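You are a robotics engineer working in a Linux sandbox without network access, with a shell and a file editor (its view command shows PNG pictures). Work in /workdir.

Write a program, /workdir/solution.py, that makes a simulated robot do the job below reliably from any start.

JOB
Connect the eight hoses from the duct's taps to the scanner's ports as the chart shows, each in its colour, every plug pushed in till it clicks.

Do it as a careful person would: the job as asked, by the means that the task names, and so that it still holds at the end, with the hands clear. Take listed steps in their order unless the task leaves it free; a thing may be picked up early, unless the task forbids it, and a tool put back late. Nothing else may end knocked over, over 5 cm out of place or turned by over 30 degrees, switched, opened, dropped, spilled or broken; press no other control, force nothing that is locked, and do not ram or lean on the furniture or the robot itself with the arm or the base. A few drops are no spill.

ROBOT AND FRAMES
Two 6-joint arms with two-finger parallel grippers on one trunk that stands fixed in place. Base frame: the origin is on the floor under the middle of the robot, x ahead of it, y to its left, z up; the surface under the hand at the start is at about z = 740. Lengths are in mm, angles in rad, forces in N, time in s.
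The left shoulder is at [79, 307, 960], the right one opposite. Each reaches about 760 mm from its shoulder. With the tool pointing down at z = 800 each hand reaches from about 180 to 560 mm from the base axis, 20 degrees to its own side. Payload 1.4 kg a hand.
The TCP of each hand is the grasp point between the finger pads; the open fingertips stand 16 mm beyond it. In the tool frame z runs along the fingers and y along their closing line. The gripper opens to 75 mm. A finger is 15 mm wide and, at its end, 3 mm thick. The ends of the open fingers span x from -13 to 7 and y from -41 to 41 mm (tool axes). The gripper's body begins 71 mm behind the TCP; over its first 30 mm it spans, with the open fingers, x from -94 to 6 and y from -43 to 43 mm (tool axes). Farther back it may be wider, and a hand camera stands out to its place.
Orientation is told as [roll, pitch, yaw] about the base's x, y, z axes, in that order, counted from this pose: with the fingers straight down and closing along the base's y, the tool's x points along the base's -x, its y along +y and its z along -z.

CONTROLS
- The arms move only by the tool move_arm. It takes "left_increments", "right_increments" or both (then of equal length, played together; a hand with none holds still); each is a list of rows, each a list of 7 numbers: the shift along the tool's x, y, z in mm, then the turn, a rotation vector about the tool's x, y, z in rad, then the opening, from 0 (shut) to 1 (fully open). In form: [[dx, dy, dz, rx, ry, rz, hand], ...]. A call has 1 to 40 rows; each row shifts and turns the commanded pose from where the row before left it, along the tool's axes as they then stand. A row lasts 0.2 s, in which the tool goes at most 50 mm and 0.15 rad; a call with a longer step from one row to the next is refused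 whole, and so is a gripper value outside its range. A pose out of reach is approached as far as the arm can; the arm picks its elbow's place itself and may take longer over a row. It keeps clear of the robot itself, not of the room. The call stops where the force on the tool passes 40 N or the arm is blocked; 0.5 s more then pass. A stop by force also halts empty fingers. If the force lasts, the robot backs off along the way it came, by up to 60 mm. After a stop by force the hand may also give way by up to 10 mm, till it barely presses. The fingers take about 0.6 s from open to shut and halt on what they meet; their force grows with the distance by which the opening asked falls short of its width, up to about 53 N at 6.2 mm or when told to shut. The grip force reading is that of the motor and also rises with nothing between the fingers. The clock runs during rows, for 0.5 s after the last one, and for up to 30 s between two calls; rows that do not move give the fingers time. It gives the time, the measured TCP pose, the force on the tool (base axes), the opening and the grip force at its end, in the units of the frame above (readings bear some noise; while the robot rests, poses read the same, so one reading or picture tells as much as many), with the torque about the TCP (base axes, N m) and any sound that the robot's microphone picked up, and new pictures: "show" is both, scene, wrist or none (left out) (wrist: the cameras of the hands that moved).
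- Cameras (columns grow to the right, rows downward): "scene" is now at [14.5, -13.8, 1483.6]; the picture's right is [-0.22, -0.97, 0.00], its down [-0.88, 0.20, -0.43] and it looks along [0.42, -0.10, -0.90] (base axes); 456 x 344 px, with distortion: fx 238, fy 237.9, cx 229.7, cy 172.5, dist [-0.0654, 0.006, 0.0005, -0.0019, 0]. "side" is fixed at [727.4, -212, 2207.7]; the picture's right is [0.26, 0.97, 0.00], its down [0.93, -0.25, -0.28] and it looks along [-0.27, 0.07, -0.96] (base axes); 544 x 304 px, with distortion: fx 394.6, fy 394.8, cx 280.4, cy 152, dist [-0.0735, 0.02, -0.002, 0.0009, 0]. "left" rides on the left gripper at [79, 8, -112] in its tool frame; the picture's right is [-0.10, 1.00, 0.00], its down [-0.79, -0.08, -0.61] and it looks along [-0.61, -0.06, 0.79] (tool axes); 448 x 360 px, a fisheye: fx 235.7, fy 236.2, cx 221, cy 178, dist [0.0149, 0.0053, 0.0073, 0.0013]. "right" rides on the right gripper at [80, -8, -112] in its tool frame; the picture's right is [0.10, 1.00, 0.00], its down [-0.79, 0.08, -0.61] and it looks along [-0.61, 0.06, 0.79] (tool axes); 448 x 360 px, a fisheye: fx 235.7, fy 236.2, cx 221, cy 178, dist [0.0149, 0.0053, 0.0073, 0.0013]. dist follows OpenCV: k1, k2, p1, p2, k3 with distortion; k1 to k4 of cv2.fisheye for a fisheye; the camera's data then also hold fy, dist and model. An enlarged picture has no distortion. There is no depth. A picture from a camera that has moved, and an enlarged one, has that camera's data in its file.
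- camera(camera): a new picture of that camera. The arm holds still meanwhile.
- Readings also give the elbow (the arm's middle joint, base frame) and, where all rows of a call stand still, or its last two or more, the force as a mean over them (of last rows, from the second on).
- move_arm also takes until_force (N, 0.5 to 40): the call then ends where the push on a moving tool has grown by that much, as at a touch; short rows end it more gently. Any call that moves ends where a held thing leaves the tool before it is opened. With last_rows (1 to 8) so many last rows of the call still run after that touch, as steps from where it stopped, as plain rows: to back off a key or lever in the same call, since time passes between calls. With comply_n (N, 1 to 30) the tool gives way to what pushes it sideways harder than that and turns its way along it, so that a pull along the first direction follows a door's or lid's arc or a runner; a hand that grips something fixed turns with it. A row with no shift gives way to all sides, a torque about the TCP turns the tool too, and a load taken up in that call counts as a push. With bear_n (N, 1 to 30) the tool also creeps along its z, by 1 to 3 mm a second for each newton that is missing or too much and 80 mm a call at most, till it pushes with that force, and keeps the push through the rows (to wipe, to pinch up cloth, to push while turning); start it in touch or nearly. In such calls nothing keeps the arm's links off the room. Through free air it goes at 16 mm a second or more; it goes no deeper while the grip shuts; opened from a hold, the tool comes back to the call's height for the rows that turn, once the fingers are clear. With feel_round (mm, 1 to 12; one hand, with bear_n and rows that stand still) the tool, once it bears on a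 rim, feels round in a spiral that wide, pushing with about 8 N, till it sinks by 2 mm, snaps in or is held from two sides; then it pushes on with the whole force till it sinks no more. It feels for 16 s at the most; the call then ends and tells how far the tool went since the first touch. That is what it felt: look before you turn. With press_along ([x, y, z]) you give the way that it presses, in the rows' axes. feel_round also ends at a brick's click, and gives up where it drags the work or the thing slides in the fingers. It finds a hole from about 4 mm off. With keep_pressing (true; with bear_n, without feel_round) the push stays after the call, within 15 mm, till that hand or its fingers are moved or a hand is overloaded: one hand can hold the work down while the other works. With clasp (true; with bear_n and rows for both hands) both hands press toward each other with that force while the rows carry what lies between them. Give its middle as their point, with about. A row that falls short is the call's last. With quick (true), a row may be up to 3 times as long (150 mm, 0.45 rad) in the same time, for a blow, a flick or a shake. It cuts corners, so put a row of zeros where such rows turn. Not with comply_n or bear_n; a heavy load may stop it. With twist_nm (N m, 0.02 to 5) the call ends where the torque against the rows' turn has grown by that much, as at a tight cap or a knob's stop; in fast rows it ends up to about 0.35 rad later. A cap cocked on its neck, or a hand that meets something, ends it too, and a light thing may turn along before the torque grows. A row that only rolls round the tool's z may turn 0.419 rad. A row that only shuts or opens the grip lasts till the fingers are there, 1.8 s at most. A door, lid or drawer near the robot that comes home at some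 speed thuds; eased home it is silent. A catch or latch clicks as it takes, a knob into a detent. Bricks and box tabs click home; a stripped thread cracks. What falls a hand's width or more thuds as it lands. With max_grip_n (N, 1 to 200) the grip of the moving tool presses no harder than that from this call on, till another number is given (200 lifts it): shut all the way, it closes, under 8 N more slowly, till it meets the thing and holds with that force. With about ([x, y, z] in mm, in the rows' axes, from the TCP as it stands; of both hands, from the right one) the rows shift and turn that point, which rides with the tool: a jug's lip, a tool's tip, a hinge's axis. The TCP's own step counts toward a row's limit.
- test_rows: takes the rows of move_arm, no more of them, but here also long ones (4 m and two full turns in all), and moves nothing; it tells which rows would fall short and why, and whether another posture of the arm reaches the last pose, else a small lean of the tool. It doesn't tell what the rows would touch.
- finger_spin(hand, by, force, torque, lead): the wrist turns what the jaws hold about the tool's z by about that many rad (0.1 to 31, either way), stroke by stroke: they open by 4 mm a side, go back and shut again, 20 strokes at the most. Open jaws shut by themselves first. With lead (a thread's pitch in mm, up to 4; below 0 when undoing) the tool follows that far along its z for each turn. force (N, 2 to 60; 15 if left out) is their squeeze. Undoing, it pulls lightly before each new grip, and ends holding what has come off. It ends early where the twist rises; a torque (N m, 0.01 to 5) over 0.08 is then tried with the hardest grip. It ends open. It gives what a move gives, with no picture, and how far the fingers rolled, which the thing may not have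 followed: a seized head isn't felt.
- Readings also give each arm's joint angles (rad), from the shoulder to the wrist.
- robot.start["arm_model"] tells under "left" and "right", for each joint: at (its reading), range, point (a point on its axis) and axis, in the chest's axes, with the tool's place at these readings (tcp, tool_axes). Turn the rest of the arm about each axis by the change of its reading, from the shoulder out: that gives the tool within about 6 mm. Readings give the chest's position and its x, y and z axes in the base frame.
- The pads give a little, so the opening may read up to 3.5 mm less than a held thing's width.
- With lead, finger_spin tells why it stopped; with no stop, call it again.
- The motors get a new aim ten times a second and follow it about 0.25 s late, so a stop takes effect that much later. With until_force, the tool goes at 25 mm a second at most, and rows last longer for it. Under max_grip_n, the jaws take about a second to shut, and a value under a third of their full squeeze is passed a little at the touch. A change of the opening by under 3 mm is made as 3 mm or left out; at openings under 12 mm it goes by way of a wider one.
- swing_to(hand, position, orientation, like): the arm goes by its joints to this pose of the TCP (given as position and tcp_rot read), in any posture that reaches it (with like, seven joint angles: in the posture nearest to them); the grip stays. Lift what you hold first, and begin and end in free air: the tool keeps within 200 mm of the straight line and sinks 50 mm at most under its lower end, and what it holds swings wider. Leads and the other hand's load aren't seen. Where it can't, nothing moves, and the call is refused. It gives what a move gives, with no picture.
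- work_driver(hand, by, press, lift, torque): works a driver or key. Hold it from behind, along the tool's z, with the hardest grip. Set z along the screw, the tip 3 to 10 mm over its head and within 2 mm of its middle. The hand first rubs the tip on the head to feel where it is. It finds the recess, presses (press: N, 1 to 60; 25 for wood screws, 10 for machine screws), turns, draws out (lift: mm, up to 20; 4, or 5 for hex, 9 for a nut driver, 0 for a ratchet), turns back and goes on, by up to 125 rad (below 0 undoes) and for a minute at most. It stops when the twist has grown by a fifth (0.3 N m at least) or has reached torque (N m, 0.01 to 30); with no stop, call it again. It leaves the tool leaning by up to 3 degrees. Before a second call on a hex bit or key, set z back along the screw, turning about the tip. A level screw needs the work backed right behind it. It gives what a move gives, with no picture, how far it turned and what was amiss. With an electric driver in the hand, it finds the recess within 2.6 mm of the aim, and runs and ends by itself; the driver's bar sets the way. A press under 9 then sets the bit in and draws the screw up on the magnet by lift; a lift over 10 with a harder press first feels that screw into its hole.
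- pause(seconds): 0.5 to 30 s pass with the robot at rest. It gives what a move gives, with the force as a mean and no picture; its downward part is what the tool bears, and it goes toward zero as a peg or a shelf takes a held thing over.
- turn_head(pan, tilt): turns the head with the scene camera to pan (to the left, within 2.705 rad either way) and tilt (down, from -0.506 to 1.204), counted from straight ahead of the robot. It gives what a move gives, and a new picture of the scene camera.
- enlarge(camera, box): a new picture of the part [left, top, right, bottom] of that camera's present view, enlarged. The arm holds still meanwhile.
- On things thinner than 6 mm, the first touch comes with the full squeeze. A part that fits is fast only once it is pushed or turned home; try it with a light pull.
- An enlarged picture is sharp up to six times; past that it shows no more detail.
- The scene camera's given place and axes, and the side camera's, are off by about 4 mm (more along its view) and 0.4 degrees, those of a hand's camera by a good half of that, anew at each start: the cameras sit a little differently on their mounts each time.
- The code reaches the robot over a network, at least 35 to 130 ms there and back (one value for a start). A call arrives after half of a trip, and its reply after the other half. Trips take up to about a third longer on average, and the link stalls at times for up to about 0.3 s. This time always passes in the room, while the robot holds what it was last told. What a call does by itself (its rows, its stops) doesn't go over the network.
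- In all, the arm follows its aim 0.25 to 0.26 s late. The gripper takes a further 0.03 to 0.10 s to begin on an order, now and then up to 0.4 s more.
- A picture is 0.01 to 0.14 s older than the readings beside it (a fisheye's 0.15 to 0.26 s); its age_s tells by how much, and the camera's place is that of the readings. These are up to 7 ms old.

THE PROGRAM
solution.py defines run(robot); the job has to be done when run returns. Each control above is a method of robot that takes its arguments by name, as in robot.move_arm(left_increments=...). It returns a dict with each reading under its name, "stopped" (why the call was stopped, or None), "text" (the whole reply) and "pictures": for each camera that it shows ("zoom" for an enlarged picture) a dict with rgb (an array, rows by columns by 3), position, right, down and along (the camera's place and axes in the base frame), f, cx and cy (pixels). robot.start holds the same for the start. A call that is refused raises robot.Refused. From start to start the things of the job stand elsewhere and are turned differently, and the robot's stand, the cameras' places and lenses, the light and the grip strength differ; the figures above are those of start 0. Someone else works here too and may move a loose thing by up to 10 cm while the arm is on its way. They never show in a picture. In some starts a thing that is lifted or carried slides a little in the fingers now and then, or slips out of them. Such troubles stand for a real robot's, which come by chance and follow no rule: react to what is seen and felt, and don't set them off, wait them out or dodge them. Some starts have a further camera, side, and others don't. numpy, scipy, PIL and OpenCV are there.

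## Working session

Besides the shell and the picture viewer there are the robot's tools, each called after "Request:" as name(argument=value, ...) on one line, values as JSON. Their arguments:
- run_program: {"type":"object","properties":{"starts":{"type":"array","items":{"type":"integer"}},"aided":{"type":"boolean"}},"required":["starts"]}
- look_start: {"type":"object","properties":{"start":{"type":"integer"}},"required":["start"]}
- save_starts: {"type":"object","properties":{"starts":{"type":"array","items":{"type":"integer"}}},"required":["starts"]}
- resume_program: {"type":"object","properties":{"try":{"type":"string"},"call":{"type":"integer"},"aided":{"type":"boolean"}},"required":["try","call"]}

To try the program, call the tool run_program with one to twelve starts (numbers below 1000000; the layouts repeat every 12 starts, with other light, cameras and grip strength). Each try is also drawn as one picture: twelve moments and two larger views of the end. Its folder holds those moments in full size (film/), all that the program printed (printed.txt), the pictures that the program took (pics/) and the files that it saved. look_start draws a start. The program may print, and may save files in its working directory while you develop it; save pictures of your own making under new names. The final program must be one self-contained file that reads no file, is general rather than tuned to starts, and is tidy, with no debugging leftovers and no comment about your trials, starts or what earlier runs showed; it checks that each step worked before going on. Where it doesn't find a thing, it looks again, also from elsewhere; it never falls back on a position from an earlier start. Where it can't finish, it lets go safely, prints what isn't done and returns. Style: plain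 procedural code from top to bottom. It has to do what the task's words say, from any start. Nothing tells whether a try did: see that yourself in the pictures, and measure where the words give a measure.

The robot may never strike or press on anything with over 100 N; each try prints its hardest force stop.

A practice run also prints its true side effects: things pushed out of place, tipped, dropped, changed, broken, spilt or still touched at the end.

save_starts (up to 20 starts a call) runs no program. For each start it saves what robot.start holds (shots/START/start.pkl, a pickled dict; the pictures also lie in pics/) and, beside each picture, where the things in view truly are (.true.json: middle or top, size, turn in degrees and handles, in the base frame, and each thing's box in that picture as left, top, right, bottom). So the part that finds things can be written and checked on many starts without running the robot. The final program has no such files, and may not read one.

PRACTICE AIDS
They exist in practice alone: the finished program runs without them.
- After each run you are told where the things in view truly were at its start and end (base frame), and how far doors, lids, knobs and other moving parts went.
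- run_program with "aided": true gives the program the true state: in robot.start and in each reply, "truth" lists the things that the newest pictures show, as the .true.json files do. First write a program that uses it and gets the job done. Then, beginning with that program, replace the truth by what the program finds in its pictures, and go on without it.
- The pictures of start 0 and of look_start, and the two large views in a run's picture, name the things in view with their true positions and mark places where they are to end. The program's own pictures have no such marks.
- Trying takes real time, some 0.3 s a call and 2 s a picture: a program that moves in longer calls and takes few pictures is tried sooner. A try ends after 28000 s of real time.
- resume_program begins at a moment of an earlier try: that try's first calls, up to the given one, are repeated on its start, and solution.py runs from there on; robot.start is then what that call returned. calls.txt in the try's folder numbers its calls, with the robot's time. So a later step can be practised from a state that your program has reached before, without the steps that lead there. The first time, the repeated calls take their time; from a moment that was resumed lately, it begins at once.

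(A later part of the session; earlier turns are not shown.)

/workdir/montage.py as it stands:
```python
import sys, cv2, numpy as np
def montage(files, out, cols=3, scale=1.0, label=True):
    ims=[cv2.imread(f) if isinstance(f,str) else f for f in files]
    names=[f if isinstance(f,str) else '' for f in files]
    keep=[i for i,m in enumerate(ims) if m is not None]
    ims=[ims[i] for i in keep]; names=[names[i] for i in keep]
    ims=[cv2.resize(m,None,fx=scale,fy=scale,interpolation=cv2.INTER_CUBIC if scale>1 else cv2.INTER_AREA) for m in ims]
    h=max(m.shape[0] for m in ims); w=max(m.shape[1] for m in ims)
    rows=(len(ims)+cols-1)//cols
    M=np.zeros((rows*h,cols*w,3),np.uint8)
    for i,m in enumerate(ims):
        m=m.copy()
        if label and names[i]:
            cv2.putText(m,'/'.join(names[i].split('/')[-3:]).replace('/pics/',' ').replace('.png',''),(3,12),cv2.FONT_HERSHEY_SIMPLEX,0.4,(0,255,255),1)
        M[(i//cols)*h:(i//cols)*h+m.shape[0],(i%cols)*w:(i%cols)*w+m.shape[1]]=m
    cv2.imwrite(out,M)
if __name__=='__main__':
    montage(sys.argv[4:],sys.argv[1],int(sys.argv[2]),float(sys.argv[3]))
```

```bash
cd /workdir && awk '$1>=335 && $1<=632' runs/054_start49/out.txt | grep -v "track\|slide\|hanging\|nudge" | cut -c1-230
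```

```text
 336  529.6 held l [562.  -8. 917.] pin 5.9 y 0.0 dep 15.2 th 55.3 side 0.5 roll 7 mis 0.08 q 0.88 w 14.6
 337  529.6 find l B s 0.96 ahead -4.4 left 1.6 h 60.7 view 2.0 3.6 lean 4.4 off [ 10.2   2.  -17. ] [0.9 4.1 1.4]
 339  533.7 watch l B s 0.89 ahead -3.7 left -1.1 h 19.8 view 0.2 -0.7 lean 0.7 held [17.   0.1 30.6]
 341  535.3 watch l B s 0.82 ahead 1.4 left -0.7 h 6.0 view 2.8 0.0 lean 0.8 held [16.5  0.1 30.7]
 343  536.6 watch l B s 0.82 ahead 1.4 left -0.7 h 5.9 view 2.8 0.0 lean 0.6 held [16.4  0.1 30.6]
 343  536.6 TRY l B ahead 1.4 left -0.7 h 5.9 skew -14 cam 46
 346  539.8 watch l B s 0.80 ahead 2.3 left -0.6 h -3.2 view 1.7 -0.3 lean 1.0 held [16.3 -0.2 31. ]
 346  539.8 ENTER left B 0 2.866 True
 347  539.8 held r [394.   6. 873.] pin 5.9 y 0.9 dep 4.7 th 56.2 side 0.2 roll 29 mis 0.04 q 0.90 w 13.0
 348  539.8 find r 1 s 0.89 ahead -30.1 left -13.4 h 68.4 view -12.8 -10.7 lean 7.1 off [12.5 20.8 -0. ] [ 4.6 -6.2 -1.7]
 350  544.4 watch r 1 s 0.12 ahead -5.8 left -1.0 h 18.6 view 1.3 -0.5 lean 1.9 held [23.3  0.7 21.6]
 352  546.6 held r [389.  18. 871.] pin 5.9 y 0.9 dep 4.8 th 56.4 side 0.5 roll 30 mis 0.04 q 0.92 w 13.0
 353  546.6 find r 1 s 0.77 ahead -55.5 left -3.0 h 82.4 view -33.4 -2.0 lean 1.8 off [ 31.2  42.9 -14.1] [ 3.2 -3.9  0.9]
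 355  551.2 watch r 1 s -0.02 ahead -6.9 left -1.2 h 20.3 view 0.8 -1.7 lean 2.2 held [23.4  0.7 22. ]
 357  553.4 held r [409.  41. 861.] pin 6.3 y 0.9 dep 4.6 th 56.4 side 0.3 roll 30 mis 0.04 q 0.89 w 13.0
 358  553.4 find r 1 s 0.94 ahead 9.9 left 9.1 h 57.4 view 25.3 -3.4 lean 14.7 off [ 9.  24.1 -1.9] [ 8.1  9.1 16.8]
 360  558.3 watch r 1 s 0.43 ahead -9.4 left 2.9 h 26.0 view -0.7 -2.1 lean 1.8 held [23.6  0.7 21.5]
 362  560.6 held r [399.  24. 874.] pin 6.0 y 1.5 dep 5.0 th 56.6 side -0.8 roll -29 mis 0.07 q 0.84 w 13.0
 363  560.6 find r 1 s 0.91 ahead -34.6 left 15.6 h 84.5 view -13.5 -0.5 lean 2.2 off [ 21.   34.6 -17.7] [ 9.2  8.7 13.7]
 364  565.4   move r [408.  24. 812.] err [10.9  6.3 18.8] [ 2.1 -3.2 -0.5] sag [ 5 12  4 22  6 -1] F [-1.3, -1.4, 2.1]
 365  565.4 watch r 1 s 0.21 ahead 2.7 left 3.8 h 35.9 view 13.8 -7.0 lean 2.3 held [23.8  0.6 21.3]
 367  567.7 held r [420.  34. 871.] pin 6.1 y 1.1 dep 4.5 th 56.2 side -0.3 roll -30 mis 0.07 q 0.90 w 13.0
 368  567.7 find r 1 s 0.23 ahead -44.4 left 18.2 h 72.1 view -26.3 -3.7 lean 8.7 off [48.8 58.8 -6.8] [18.6  9.8  5.4]
 368  567.7 TROUBLE hole 1 is not in view
 370  573.9   swung left [ 0.  2. -3.  1. -0. -0.]
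 371  574.7   swung right [ 1. -0. -2.  0.  1. -0.]
 377  592.5   swung left [ 5.  1.  2. -5. -3. -5.]
 377  592.5 ====== ('B', '1', 'red')
 377  592.5 checkpoint
 380  602.9   hangs at [-43. -16.  -5.] (87, 90, 0, 345)
 388  614.0 held l [ 304.  -24. 1017.] pin 5.4 y -0.4 dep 10.5 th 54.3 side 0.4 roll -5 mis 0.07 q 0.89 w 14.9
 390  620.2 held l [ 430.   95. 1044.] pin 5.4 y -0.0 dep 10.4 th 53.8 side 0.0 roll -5 mis 0.07 q 0.88 w 14.9
 391  620.2 held r [ 372.  -95. 1045.] pin 6.6 y 0.7 dep 4.9 th 56.6 side -0.0 roll 29 mis 0.03 q 0.89 w 13.0
 391  620.2 faults [np.float64(0.42), np.float64(0.55)]
 391  620.2 checkpoint
 394  627.6 held l [560.  -8. 913.] pin 5.4 y 0.1 dep 10.9 th 54.3 side 0.3 roll -5 mis 0.08 q 0.90 w 14.9
 395  627.6 find l B s 0.96 ahead -6.0 left 1.0 h 56.2 view 0.6 2.3 lean 3.7 off [  9.9   1.5 -16.4] [0.9 3.9 1.4]
 397  631.4 watch l B s 0.91 ahead -3.6 left 2.4 h 20.1 view -0.6 2.7 lean 0.4 held [18.8  0.3 26.6]
 399  632.9 watch l B s 0.84 ahead 1.6 left 1.6 h 7.3 view 2.6 2.4 lean 0.9 held [18.8  0.4 26.9]
 401  634.3 watch l B s 0.82 ahead -2.2 left -0.0 h 3.7 view -1.3 -0.3 lean 0.9 held [18.8  0.3 26.8]
 401  634.3 TRY l B ahead -2.2 left -0.0 h 3.7 skew -14 cam 47
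 408  640.5 watch l B s 0.86 ahead 2.1 left -0.7 h -3.4 view 1.5 -0.5 lean 1.3 held [18.6 -0.5 27.3]
 408  640.5 ENTER left B 0 3.036 True
 409  640.5 held r [404.  37. 843.] pin 6.2 y 0.7 dep 4.7 th 56.6 side 0.1 roll 29 mis 0.05 q 0.84 w 13.0
 410  640.5 find r 1 s 0.62 ahead -5.7 left 2.8 h 46.0 view 8.1 -2.3 lean 10.7 off [14.5 30.3 -7.8] [ 0.2 10.8 21.5]
 412  645.0 watch r 1 s 0.45 ahead -0.8 left -0.9 h 21.5 view 6.3 -3.9 lean 1.3 held [23.3  0.6 21.8]
 414  647.2 held r [407.  34. 864.] pin 6.1 y 1.1 dep 5.2 th 56.5 side 0.2 roll 29 mis 0.05 q 0.85 w 13.0
 415  647.2 find r 1 s 0.90 ahead -19.6 left 10.4 h 76.8 view 0.8 -0.2 lean 7.6 off [ 18.9  30.4 -18.4] [ 5.4  5.9 12.9]
 416  651.5   move r [403.  23. 813.] err [5.4 3.3 9. ] [ 1.3 -0.8  0. ] sag [2 1 2 2 0 3] F [-0.4, 0.6, 1.6]
 417  651.5 watch r 1 s 0.16 ahead -2.1 left 1.4 h 25.0 view 6.8 -1.8 lean 4.8 held [23.3  0.9 21.6]
 419  653.7 held r [411.  30. 863.] pin 6.1 y 1.1 dep 5.1 th 56.4 side -0.3 roll -30 mis 0.07 q 0.87 w 13.0
 420  653.7 find r 1 s 0.92 ahead -19.5 left 3.3 h 73.0 view -0.1 -5.1 lean 6.2 off [ 21.9  34.  -15.8] [ 8.4 -0.2  7.1]
 421  658.2   move r [401.  24. 814.] err [10.9  6.5 18.9] [ 2.3 -2.8 -0.3] sag [ 1  8  6 17  7  1] F [2.0, 0.0, 2.2]
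 422  658.2 watch r 1 s -0.02 ahead 5.7 left -3.0 h 31.6 view 15.7 -8.3 lean 4.0 held [23.5  1.1 21.3]
 424  660.4 held r [415.  34. 876.] pin 5.9 y 0.7 dep 4.8 th 56.6 side -0.1 roll -30 mis 0.04 q 0.94 w 13.0
 425  660.4 find r 1 s 0.24 ahead -34.6 left 21.9 h 60.2 view -18.4 -5.3 lean 20.1 off [41.8 53.7  8.6] [26.1  8.7 18.2]
 425  660.4 TROUBLE hole 1 is not in view
 427  666.5   swung left [-0. -3.  7. -8. -2. -1.]
 428  667.2   swung right [-0. -1.  1. -2.  1.  0.]
 434  685.0   swung right [  1.   7. -11.   2.  -4.  -3.]
 434  685.0 ====== ('B', '1', 'red')
 434  685.0 checkpoint
 437  695.4   hangs at [ 23. -13.  22.] (87, 90, 0, 345)
 450  715.0   hangs at [-55.  27.  39.] (-6, 34, 3, 430)
 453  718.2   !! move_arm ['right hand out of reach, approached as far as the arm can: row 2 (row 2: the arm would meet the other arm; short by 6.0 mm and 0.017 rad)']
 454  721.0   swung right [ 0.  1. -3.  3.  0.  1.]
 454  721.0   move r [ 353.   25. 1074.] err [-17.  -17.9  -4. ] [ 4.3 -1.   0.4] sag [0 0 0 0 0 0] F [-0.5, -0.8, -0.8]
 459  729.8   hangs at [-49.  36.  43.] (-15, 15, 2, 430)
 467  742.0 held r [ 374.   36. 1062.] pin 9.0 y 0.9 dep 8.4 th 57.7 side -0.7 roll 27 mis 0.07 q 0.90 w 13.3
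 469  745.7   !! move_arm ['left hand out of reach, approached as far as the arm can: row 1 (row 1: the arm would meet the other arm; short by 13.0 mm and 0.07 rad)']
 470  747.4   swung left [ 1.  0. -1.  1.  1.  1.]
 471  748.2   swung right [-1. -1. -0. -1. -1. -0.]
 471  748.2   move l [ 423.  104. 1051.] err [-14.6 -18.  234.4] [ 59.1 -58.3  -3.4] sag [0 0 0 0 0 0] F [0.1, 0.9, 0.2]
 471  748.2   move r [ 365. -102. 1054.] err [  1.1 129.7  16.8] [-5.4 -9.  -8.3] sag [0 0 0 0 0 0] F [-0.8, 0.7, 0.8]
 471  748.2 TROUBLE an arm was held up
 473  750.1   swung left [ 1.  1. -1.  0. -1. -0.]
 474  750.9   swung right [-1. -0. -0.  0.  1.  0.]
 475  750.9   !! move_arm ['left hand out of reach, approached as far as the arm can: row 1 (row 1: the arm would meet the other arm; short by 20.0 mm and 0.105 rad)']
 476  752.4   swung left [-0. -0.  1. -2. -0.  1.]
 477  753.2   swung right [-0. -1.  0.  0. -2.  0.]
 477  753.2   move l [ 423.  104. 1051.] err [-14.8 -17.6 232.7] [ 59.2 -58.   -3.6] sag [0 0 0 0 0 0] F [-0.3, 0.1, -0.8]
 477  753.2   move r [ 365. -102. 1054.] err [ -0.3 119.6  14. ] [-5.1 -8.4 -7.3] sag [0 0 0 0 0 0] F [0.0, -0.2, -1.2]
 479  755.7 TROUBLE an arm was held up
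 481  757.6   swung left [0. 0. 0. 0. 0. 0.]
 483  765.0   swung right [-5. -1. -4. -2.  4.  1.]
 483  765.0 ====== ('B', '1', 'red')
 483  765.0 checkpoint
 486  775.4   hangs at [ 25. -15.  21.] (87, 90, 0, 345)
 499  795.0   hangs at [-55.  33.  45.] (-6, 34, 3, 430)
 502  798.5   !! move_arm ['right hand out of reach, approached as far as the arm can: row 3 (row 3: the arm would meet the other arm; short by 15.0 mm and 0.07 rad)']
 503  801.6   swung right [ 2.  0.  1. -1. -0.  1.]
 503  801.6   move r [ 347.   23. 1077.] err [ -9.4 -10.1  -1.2] [ 3.4  1.6 -0.2] sag [0 0 0 0 0 0] F [-0.9, -0.1, -0.4]
 508  810.6   hangs at [-50.  34.  44.] (-15, 15, 2, 430)
 516  823.4 held r [ 374.   38. 1062.] pin 9.6 y 0.8 dep 9.1 th 57.5 side -0.8 roll 28 mis 0.08 q 0.91 w 13.1
 517  823.4   !! move_arm ['left hand out of reach, approached as far as the arm can: row 2 (row 2: the arm would meet the other arm; short by 0.0 mm and 0.07 rad)', 'right hand out of reach, approached as far as the arm can: row 
 517  826.9 NOTE not settled
 518  827.7   swung right [-2. -1.  0.  0.  1.  1.]
 518  827.7 TROUBLE an arm was held up
 519  828.9 NOTE not settled
 520  829.7   swung right [0. 0. 0. 0. 0. 0.]
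 527  851.1   swung right [-4. -0. -2.  0. -0. -0.]
 527  851.1 ====== ('B', '1', 'red')
 527  851.1 checkpoint
 530  861.5   hangs at [ 27. -14.  20.] (87, 90, 0, 345)
 543  882.3   hangs at [-59.  33.  41.] (-6, 34, 3, 430)
 546  886.6   !! move_arm ['right hand out of reach, approached as far as the arm can: row 3 (row 3: the arm would meet the other arm; short by 9.0 mm and 0.017 rad)']
 547  890.1   swung right [-0.  0.  1. -1. -0.  1.]
 552  899.1   hangs at [-49.  38.  42.] (-15, 15, 2, 430)
 560  912.5 held r [ 372.   38. 1062.] pin 8.7 y 0.6 dep 8.9 th 58.0 side 0.5 roll -28 mis 0.08 q 0.90 w 13.1
 563  920.0 held l [ 433.   97. 1045.] pin 5.2 y 0.0 dep 10.2 th 53.1 side 0.3 roll -11 mis 0.10 q 0.88 w 14.8
 564  920.0 held r [ 368.  -95. 1044.] pin 9.4 y 1.1 dep 8.8 th 58.1 side -0.4 roll -29 mis 0.04 q 0.90 w 13.0
 564  920.0 faults [np.float64(0.45), np.float64(0.51)]
 564  920.0 checkpoint
 567  928.4 held l [560.  -9. 914.] pin 5.2 y 0.0 dep 10.6 th 53.6 side 0.5 roll -11 mis 0.09 q 0.87 w 14.8
 568  928.4 find l B s 0.95 ahead -5.5 left -0.0 h 56.4 view 1.2 1.4 lean 3.7 off [ 10.1   2.2 -15.7] [1.  4.  1.5]
 570  932.8 watch l B s 0.90 ahead -4.8 left 0.7 h 16.7 view -1.7 0.6 lean 0.6 held [18.8  0.  27.2]
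 572  934.2 watch l B s 0.85 ahead 2.6 left -0.7 h 7.8 view 4.2 0.5 lean 1.0 held [18.4  0.1 27.2]
 574  935.7 watch l B s 0.82 ahead -1.3 left -0.2 h 4.3 view -0.4 -0.3 lean 0.8 held [18.6 -0.3 27.1]
 574  935.7 TRY l B ahead -1.3 left -0.2 h 4.3 skew -14 cam 49
 581  942.2 watch l B s 0.85 ahead 2.1 left -0.9 h -3.6 view 1.5 -0.6 lean 1.6 held [18.6 -0.2 27. ]
 581  942.2 ENTER left B 0 3.13 True
 582  942.2 held r [406.  37. 846.] pin 8.9 y 0.9 dep 9.2 th 57.9 side 0.5 roll 29 mis 0.04 q 0.88 w 13.0
 583  942.2 find r 1 s 0.65 ahead -4.7 left 3.8 h 48.9 view 9.4 -5.3 lean 14.1 off [12.9 32.3 -7.5] [ 3.2 14.  25.2]
 585  948.0 watch r 1 s 0.47 ahead -2.9 left -0.1 h 21.3 view 3.8 -4.5 lean 1.4 held [23.8  0.8 26. ]
 586  949.7   move r [399.  25. 813.] err [5.5 2.8 9.8] [ 1.3 -1.2 -0. ] sag [ 4 14  3  2  1  1] F [-0.2, -0.7, 3.7]
 587  949.7 watch r 1 s 0.47 ahead 6.3 left 0.2 h 16.8 view 11.3 -5.2 lean 2.3 held [24.2  0.7 25.7]
 588  951.4   move r [396.  23. 814.] err [6.2 6.5 7.8] [ 1.3 -1.7 -0. ] sag [ 4 16 13 28  4  2] F [0.9, 0.0, 3.6]
 589  951.4 watch r 1 s 0.46 ahead 7.5 left 0.7 h 16.4 view 12.4 -4.9 lean 1.7 held [23.3  0.8 26.8]
 590  953.1   move r [394.  23. 815.] err [6.8 5.3 7.9] [ 1.3 -1.8 -0.2] sag [ 3 19 17 30  7  2] F [2.5, 0.1, 2.4]
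 591  953.1 watch r 1 s 0.45 ahead 5.0 left 1.2 h 15.5 view 10.0 -3.4 lean 2.0 held [23.9  0.6 26.3]
 592  954.6   move r [394.  24. 815.] err [6.1 4.1 6.8] [ 1.3 -1.6 -0. ] sag [ 5 22 19 30  6  2] F [1.7, -0.2, 4.1]
 593  954.6 watch r 1 s 0.45 ahead 4.1 left 1.0 h 15.5 view 9.1 -3.5 lean 2.1 held [24.1  0.6 26. ]
 593  954.6 TROUBLE the hand is held back
 594  958.3   move r [ 400.   28. 1040.] err [ -7.2  -6.  -26.1] [-3.1  3.8  0.2] sag [5 0 4 5 6 2] F [-0.5, -1.0, 0.4]
 595  959.0   swung left [-0.  3. -5.  2. -1. -1.]
 596  959.8   swung right [ 1. -2.  1. -2.  1. -1.]
 602  977.6   swung right [-4.  4. -7.  3.  0.  1.]
 602  977.6 TROUBLE a place is out of reach
 604  979.8   swung left [ 1.  1. -2.  1. -1. -1.]
 604  979.8 TROUBLE a place is out of reach
 606  981.7   swung left [ 0.  0. -1.  0.  0.  0.]
 606  981.7 TROUBLE a place is out of reach
 608  983.7   swung left [0. 0. 0. 0. 0. 0.]
 610  985.6   swung right [ 1.  4. -4.  3.  0. -6.]
 610  985.6 TROUBLE a place is out of reach
 612  987.7   swung left [-0. -0.  1. -1.  0. -2.]
 612  987.7 TROUBLE a place is out of reach
 614  989.7   swung left [0. 0. 0. 0. 0. 0.]
 616  991.6   swung right [ 0.  5.  2.  3. -3.  4.]
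 616  991.6 TROUBLE a place is out of reach
 618  993.5   swung left [0. 0. 0. 0. 0. 0.]
 618  993.5 TROUBLE a place is out of reach
 620  995.5   swung left [0. 0. 0. 0. 0. 0.]
 620  995.5 TROUBLE a place is out of reach
 620  995.5 ====== ('A', '3', 'red')
 620  995.5 checkpoint
 622 1004.5   swung left [  0.  -2.   7. -11.  -2.   4.]
 627 1005.6 choices 
 627 1005.6 hose at [668. 255. 747.] 405 46 2.975
 627 1005.6 spot (455, 20) 1
 628 1005.6   !! move_arm ['heard: thud, thud, thud']
 628 1012.2   move l [661. 248. 865.] err [ -4.9  -1.8 -13.2] [ 0.4  2.4 -0.4] sag [  3 -30  30 -30   2   1] F [6.5, -1.5, -0.1]
 629 1013.5   move l [661. 248. 805.] err [ 3.3 -0.1 14.3] [-0.5 -2.2  0.2] sag [ 2  1  0 -6  2  1] F [-3.6, 0.3, -0.4]
```

```bash
cd /workdir && cat src/p5_plates.py && python3 montage.py tmp/m.png 4 0.7 runs/054_start49/{0348_find,0350_watch,0353_find,0358_find,0360_watch,0363_find,0410_find,0583_find}.jpg
```

```text
# ---------------------------------------------------------------- seeing holes

def plate_of(name):
    return next(plate for plate, (names, _) in PLATES.items() if name in names)


def hole_frame(name):
    """A hole's place and the plate's axes, as the head camera saw them."""
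    frame = STATE["frame"][plate_of(name)]
    return placed(frame, HOLES[name]), frame[1]


def hole_pattern(name, step):
    """Points of the plate around a hole, in the hole's frame, and how white the plate is there."""
    x0, x1, y0, y1 = PLATES[plate_of(name)][1]
    points = grid((x0 + 0.5, x1 - 1, max(y0 + 1, HOLES[name][1] - 64), min(y1 - 1, HOLES[name][1] + 64)), step, 0)
    look = sample(blur(STATE["look"][plate_of(name)], 0.8 * step), 2 * (points[..., 1::-1] - (y0, x0)))
    return points - HOLES[name] * (1, 1, 0), look


def marks(white, valid, sigma):
    """Small bright and dark marks of a picture, with its shading taken out and a spread of 1."""
    valid = valid.astype(np.float32)
    fine, coarse = (blur(white * valid, s) / np.maximum(blur(valid, s), 1e-3) for s in (sigma, 4 * sigma + 3))
    relief = (fine - coarse) * valid
    return relief / max(np.sqrt(np.sum(relief**2) / max(valid.sum(), 1)), 1e-3)


def search_hole(pic, name, hole):
    """Frames near the expected one in which a hand camera's picture resembles the plate, the best first."""
    step, reach = 1.5, 24
    points, look = hole_pattern(name, step)
    pattern = marks(look, np.ones_like(look), 1.0)
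    area = grid(np.r_[points[0, 0, 0], points[-1, -1, 0], points[0, 0, 1], points[-1, -1, 1]]
                + step * reach * np.array([-1, 1, -1, 1]), step, 0)
    white = blur(np.minimum(whiteness(pic["rgb"]) + 1, 200), 1.5)
    found = []
    for *lean, rise in itertools.product((-6, -3, 0, 3, 6), (-6, -3, 0, 3, 6), (-4, 0, 4), range(-21, 22, 7)):
        frame = hole[0] + UP * rise, turn(np.radians(lean)) @ hole[1]
        view = sample(white, project(pic, placed(frame, area)))
        relief = np.clip(marks(view, view > 0, 1.0), -2, 2.5)
        cell, score = peak(cv2.matchTemplate(relief, pattern, cv2.TM_CCOEFF_NORMED))
        found.append((score, (placed(frame, [*(cell - reach) * step, 0]), frame[1])))
    return [frame for _, frame in sorted(found, key=lambda item: -item[0])]


def fit_hole(pic, name, hole, plug, spread, sigmas):
    """The hole's frame that lays the plate's pattern best on a picture, and how well (1 is perfect).

    spread is how far the frame may stray: along the picture's axes (mm), then in its turn (degrees).
    """
    def posed(x):
        return hole[0] + camera_axes(pic) @ (x * spread)[:3], turn(np.radians(x * spread)[3:]) @ hole[1]

    def relief(x):
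        return marks(sample(white, project(pic, placed(posed(x), points))), valid, 1.0)[valid]

    x, score = np.zeros(6), 0.0
    for sigma in sigmas:
        points, look = hole_pattern(name, sigma)
        white = blur(whiteness(pic["rgb"]), 0.5 * sigma + 0.3)
        pixels = project(pic, placed(posed(x), points))
        valid = ((pixels > 6) & (pixels < np.subtract(white.shape[::-1], 7))).all(axis=2)
        for part in (BODY, PIN):
            valid &= outside(pic, placed(plug, part), pixels.reshape(-1, 2)).reshape(valid.shape) > 3
        if valid.mean() < 0.2:
            return hole, 0.0
        pattern = marks(look, valid, 1.0)[valid]
        x = solve(lambda x: relief(x) - pattern, x, 1.2, 0.03, rounds=14)
        score = float(np.mean(relief(x) * pattern))
    return posed(x), score
```

View /workdir/tmp/m.png

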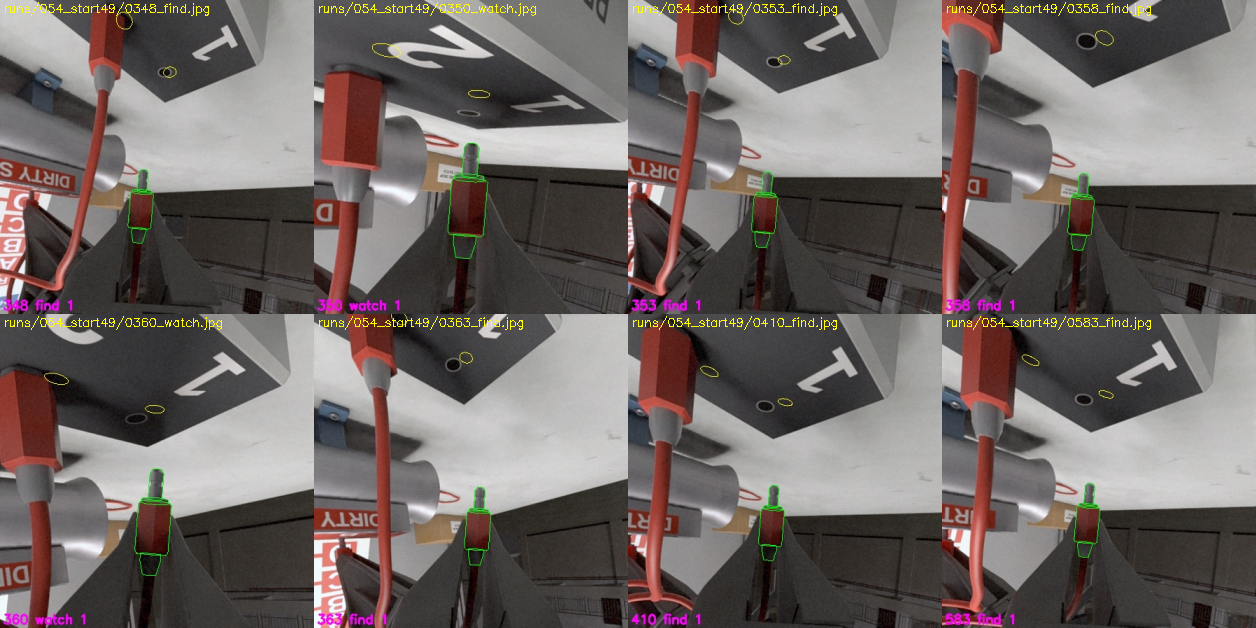

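```bash
cd /workdir && for s in 48 49 50 53 56 58; do echo "== $s"; grep -A3 " find " runs/054_start$s/out.txt | grep " find \| watch " | awk '/ find /{if(l)print l; l=$0; n=0; next} {if(!n){l=l" | w "$7; n=1}} END{print l}' | sed 's/ahead.* h \([-0-9.]*\) view.*off/h \1/' | cut -c13- | sort -k2,2 -s | awk '{k=$2" "$3} c[k]++<2' ; done
```

```text
== 48
find l D s 0.98 h 71.2 [12.1  4.5 -5.7] [ 2.  -0.  -2.6] | w 0.93
find l C s 0.96 h 54.7 [12.3  5.8 -6.2] [ 2.5  0.1 -2.3] | w 0.93
find l B s 0.96 h 53.0 [12.4  5.5 -6.3] [ 2.2  0.1 -2.3] | w 0.91
find l A s 0.97 h 57.4 [13.6  7.  -7.8] [ 2.4  0.4 -2.8] | w 0.91
find l 7 s 0.99 h 48.4 [ 8.8  7.  -1.2] [ 2.7 -0.3 -2.6] | w 0.98
find l 4 s 0.94 h 59.0 [11.1  6.3 -4.5] [ 2.3  0.5 -2.9] | w 0.92
find l 8 s 0.95 h 35.7 [9.8 7.7 0. ] [ 2.7  0.  -2.5] | w 0.95
find l 6 s 0.94 h 57.2 [10.8  8.6 -1.9] [ 2.8  0.2 -2.2] | w 0.94
find r 2 s 0.98 h 45.5 [ 5.3 22.1 19.2] [ 4.9 -2.4 -3.4] | w 0.96
find r 5 s 0.99 h 56.9 [ 6.2 15.  15.7] [ 3.6 -2.7 -3.1] | w 0.96
find r 1 s 0.95 h 54.7 [ 2.3 26.7 19. ] [ 6.5 -1.1 -2.1] | w 0.94
find r 3 s 0.96 h 53.1 [ 2.  21.8 18.4] [ 4.9 -1.8 -3.1] | w 0.88
find r 3 s 0.96 h 46.8 [ 2.5 20.6 20.1] [ 4.8 -1.9 -2.9] | w 0.91
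find r E s 0.99 h 65.0 [ 7.7  7.6 10.1] [ 0.7 -2.9 -3.3] | w 0.90
find r F s 0.96 h 55.5 [ 9.3  5.  10.9] [ 1.9 -3.1 -2.7] | w 0.86
find r G s 0.97 h 61.0 [8.8 3.5 7.2] [ 0.9 -2.4 -2.5] | w 0.90
find r G s 0.95 h 43.5 [8.2 3.3 8.7] [ 0.6 -2.4 -2.3] | w 0.92
find r H s 0.97 h 57.9 [11.7  1.9  8.8] [ 1.8 -2.9 -2. ] | w 0.93
find r H s 0.96 h 43.9 [11.3  2.6 10.4] [ 1.4 -3.  -2. ] | w 0.93
== 49
find l D s 0.98 h 81.5 [  7.4   3.3 -16. ] [2.  3.6 2.4] | w 0.92
find l C s 0.96 h 56.8 [ 11.3   4.7 -15.1] [1.3 3.5 1.6] | w 0.94
find l B s 0.96 h 60.7 [ 10.2   2.  -17. ] [0.9 4.1 1.4] | w 0.89
find l B s 0.96 h 56.2 [  9.9   1.5 -16.4] [0.9 3.9 1.4] | w 0.91
find l A s 0.97 h 60.1 [ 10.7   2.2 -17.2] [0.8 3.7 1.3] | w 0.91
find l 7 s 0.98 h 52.4 [ 12.8   5.1 -10.3] [2.2 2.6 1. ] | w 0.98
find l 4 s 0.92 h 60.5 [ 12.6   1.9 -15. ] [1.2 3.6 0.3] | w 0.94
find l 8 s 0.95 h 47.5 [14.8  5.5 -8.9] [2.5 2.5 1.4] | w 0.95
find l 6 s 0.93 h 61.2 [ 13.2   4.3 -12.5] [1.9 3.1 1. ] | w 0.94
find r 2 s 0.98 h 52.6 [ 6.7  4.6 10. ] [ 1.3 -1.8 -1. ] | w 0.96
find r 5 s 0.99 h 56.8 [8.8 1.6 8.3] [ 0.7 -2.  -0.6] | w 0.98
find r 1 s 0.89 h 68.4 [12.5 20.8 -0. ] [ 4.6 -6.2 -1.7] | w 0.12
find r 1 s 0.77 h 82.4 [ 31.2  42.9 -14.1] [ 3.2 -3.9  0.9] | w -0.02
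find r 3 s 0.96 h 39.8 [7.  5.7 7.6] [ 1.8 -1.6 -0.5] | w 0.96
find r E s 0.98 h 58.7 [13.8 -2.1  2.3] [ 0.6 -1.8  0.5] | w 0.93
find r F s 0.96 h 52.8 [13.8 -2.7  3.8] [-0.4 -1.9 -0.3] | w 0.92
find r G s 0.96 h 59.0 [13.3 -2.6  2. ] [-0.8 -1.7  0. ] | w 0.92
find r H s 0.96 h 55.0 [15.1 -5.2  3.4] [-0.4 -1.6  0.1] | w 0.93
== 50
find l D s 0.99 h 76.6 [  5.9   7.  -13.5] [1.2 3.2 1.5] | w 0.93
find l C s 0.97 h 58.9 [  6.7   3.6 -14.9] [0.7 3.3 0.6] | w 0.95
find l B s 0.96 h 53.1 [  5.9   5.3 -14.1] [0.9 3.7 1.4] | w 0.93
find l A s 0.97 h 57.6 [  6.6   2.8 -16.3] [0.2 3.6 0.3] | w 0.93
find l A s 0.97 h 54.6 [  6.4   2.7 -15.9] [0.3 3.8 0.4] | w 0.93
find l 7 s 0.98 h 43.5 [ 9.5  6.6 -5.7] [1.8 2.1 1. ] | w 0.97
find l 4 s 0.96 h 58.9 [ 7.7  6.  -9.8] [1.6 3.  1.1] | w 0.96
find l 8 s 0.96 h 51.9 [11.7  6.8 -4.6] [1.6 2.3 1. ] | w 0.97
find l 6 s 0.95 h 63.1 [10.8  5.4 -8.9] [1.2 2.7 0.8] | w 0.96
find r 2 s 0.99 h 44.1 [ 3.1 19.8 19. ] [ 3.2 -3.4 -0.4] | w 0.98
find r 5 s 0.99 h 60.3 [ 9.4 13.5 13.4] [ 2.  -4.2  0.3] | w 0.98
find r 1 s 0.96 h 54.0 [-0.3 24.9 18.1] [ 4.9 -3.   0.1] | w 0.96
find r 3 s 0.97 h 52.5 [ 2.1 20.6 17.9] [ 3.2 -3.2 -0.1] | w 0.92
find r 3 s 0.97 h 50.7 [ 1.3 19.7 20.2] [ 3.4 -3.2 -0.2] | w 0.93
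find r E s 0.98 h 55.3 [10.1  6.7 12.8] [ 0.7 -5.   0.3] | w 0.93
find r F s 0.97 h 52.9 [ 9.6  2.4 14.2] [ 0.  -4.3 -0.1] | w 0.88
find r F s 0.98 h 54.2 [11.5  2.1 12.8] [-0.1 -4.2 -0.1] | w 0.95
find r G s 0.98 h 51.8 [10.7 -0.4 10.2] [-1.2 -4.5  0. ] | w 0.92
find r H s 0.98 h 53.2 [11.5 -2.9 11.6] [-0.8 -3.8  0.4] | w 0.94
TROUBLE the pin does not find hole 3
== 53
find l D s 0.98 h 61.6 [5.4 9.8 0.3] [-1.7  1.1 -1.6] | w 0.93
find l C s 0.96 h 55.6 [ 4.4  7.  -0.8] [-2.   1.  -2.4] | w 0.93
find l B s 0.95 h 37.3 [5.8 7.8 0. ] [-2.2  0.8 -2.2] | w 0.90
find l B s 0.95 h 36.5 [6.4 8.5 0.2] [-2.3  0.8 -2. ] | w 0.91
find l A s 0.96 h 58.9 [ 4.5  6.9 -0.7] [-1.8  0.6 -2. ] | w 0.90
find l 7 s 0.99 h 54.6 [0.2 6.9 1.8] [-1.4  2.  -1.9] | w 0.98
find l 6 s 0.94 h 55.5 [2.1 7.5 0.9] [-1.6  2.3 -1.7] | w 0.93
find l 4 s 0.94 h 55.2 [-0.5  6.8  0.6] [-1.7  2.4 -2. ] | w 0.94
find r 2 s 0.98 h 63.9 [ 7.6 19.5 -0.2] [ 1.8  1.  -1.5] | w 0.96
find r 5 s 0.99 h 57.0 [ 6.9 18.2 -3.1] [ 1.3  1.2 -1.1] | w 0.97
find r 1 s 0.95 h 57.0 [ 5.1 22.2  0.7] [ 2.2  1.2 -0.8] | w 0.95
find r 1 s 0.92 h 70.1 [ 7.9 32.4 -6. ] [ 3.3 -2.1 -3.2] | w 0.95
find r 3 s 0.97 h 54.2 [ 6.9 19.  -1.7] [ 1.5  1.2 -1.6] | w 0.96
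find r E s 0.99 h 59.3 [ 7.2 18.1 -5.9] [ 1.1  0.6 -1.2] | w 0.94
find r H s 0.96 h 55.4 [10.9 16.1 -6.3] [ 1.5  0.1 -0.9] | w 0.90
find r H s 0.96 h 45.4 [11.8 16.1 -6. ] [ 1.6  0.  -0.8] | w 0.91
find r F s 0.96 h 56.3 [10.4 16.3 -4.5] [ 1.6  0.4 -1. ] | w 0.87
== 56
find l D s 0.98 h 56.0 [ 2.7 -7.4  7.4] [-2.1 -1.8 -1.6] | w 0.93
find l C s 0.96 h 57.8 [ 3.4 -5.9  6.7] [-1.7 -1.7 -1.3] | w 0.92
find l B s 0.97 h 53.8 [ 3.6 -5.9  6.1] [-1.5 -2.2 -1.5] | w 0.92
find l A s 0.96 h 57.4 [ 5.3 -6.4  4.7] [-1.8 -2.  -2.1] | w 0.90
find l 7 s 0.99 h 50.2 [ -6.3 -14.   11.7] [-3.1  0.  -1.9] | w 0.97
find l 4 s 0.94 h 60.4 [ -3.2 -14.9   7.9] [-3.2 -0.1 -1.9] | w 0.94
find l 4 s 0.94 h 43.5 [ -3.7 -14.2   9.6] [-3.  -0.4 -1.8] | w 0.94
find l 8 s 0.96 h 52.9 [ -4.3 -12.2  13.1] [-2.7  0.5 -1.5] | w 0.94
find l 6 s 0.94 h 59.4 [ -3.1 -14.6   9.8] [-3.5  0.  -1.7] | w 0.95
find r 2 s 0.99 h 73.4 [  3.6  -3.6 -10. ] [-1.   2.8 -2.5] | w 0.98
find r 5 s 0.99 h 52.9 [  1.1  -0.4 -12.9] [-0.8  3.9 -2.4] | w 0.97
find r 1 s 0.96 h 50.6 [ 6.  -2.  -9.2] [-0.4  2.6 -1.9] | w 0.96
find r 3 s 0.97 h 58.6 [  4.9  -2.8 -11.2] [-0.8  3.3 -2.6] | w 0.97
find r E s 0.98 h 56.6 [  0.4   0.9 -15.1] [ 0.4  4.1 -2.2] | w 0.90
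find r F s 0.96 h 53.6 [  1.5   0.8 -16.2] [ 0.6  4.  -2.2] | w 0.92
find r G s 0.96 h 57.3 [ -0.6   3.  -16. ] [ 0.9  4.2 -2.2] | w 0.89
find r H s 0.96 h 53.0 [  2.3   4.  -17.5] [ 1.6  4.  -1.5] | w 0.92
== 58
find l D s 0.99 h 49.5 [-10.6 -19.7  20.1] [-4.4 -3.7 -0.4] | w 0.79
find l D s 0.97 h 33.9 [-11.6 -18.5  22.5] [-4.6 -3.5 -0.5] | w 0.95
find l C s 0.98 h 60.2 [ -9.  -20.4  18.4] [-4.6 -3.2 -0.4] | w 0.93
find l B s 0.97 h 54.5 [ -8.8 -17.7  19.2] [-3.8 -3.7 -0.2] | w 0.91
find l A s 0.97 h 56.6 [ -5.2 -14.8  17.3] [-4.2 -3.8 -0.4] | w 0.92
find l 7 s 0.99 h 62.0 [-23.3 -29.4  23.6] [-6.2 -1.1 -0.7] | w 0.97
find l 7 s 0.98 h 27.2 [-23.7 -26.3  27.1] [-6.2 -1.1 -0.3] | w 0.98
find l 4 s 0.93 h 64.7 [-18.1 -29.9  19.7] [-6.4 -1.2 -1. ] | w 0.95
find l 8 s 0.99 h 66.1 [-23.8 -32.1  22.4] [-6.1 -1.4  0.3] | w 0.96
find l 8 s 0.97 h 61.9 [-19.5 -31.8  21.4] [-8.6 -2.6  1.5] | w 0.03
find l 6 s 0.94 h 64.8 [-18.5 -29.5  20.8] [-6.9 -0.7 -0.7] | w 0.95
find r 2 s 0.99 h 72.3 [-4.2 -8.8 -9.9] [-2.5  1.8  0.9] | w 0.97
find r 5 s 0.98 h 56.8 [ -6.2  -7.5 -11.5] [-2.3  2.4  1. ] | w 0.97
find r 1 s 0.95 h 56.4 [ -3.1  -7.8 -10.3] [-2.4  1.7  1.5] | w 0.95
find r 3 s 0.97 h 55.7 [ -4.6  -8.  -11.5] [-2.7  2.2  0.9] | w 0.97
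find r E s 0.96 h 45.3 [ -5.6  -0.3 -11.8] [-1.4  2.2  0.9] | w 0.94
find r F s 0.96 h 58.3 [ -4.2  -2.3 -14.2] [-1.3  2.8  1.4] | w 0.92
find r G s 0.96 h 47.6 [ -4.2   0.2 -12.8] [-0.8  2.6  1.3] | w 0.92
find r G s 0.96 h 54.7 [ -4.6  -0.8 -12.7] [-0.7  2.6  1.3] | w 0.93
find r H s 0.97 h 58.8 [ -3.9  -1.6 -14.8] [-0.8  3.1  1.7] | w 0.94
```

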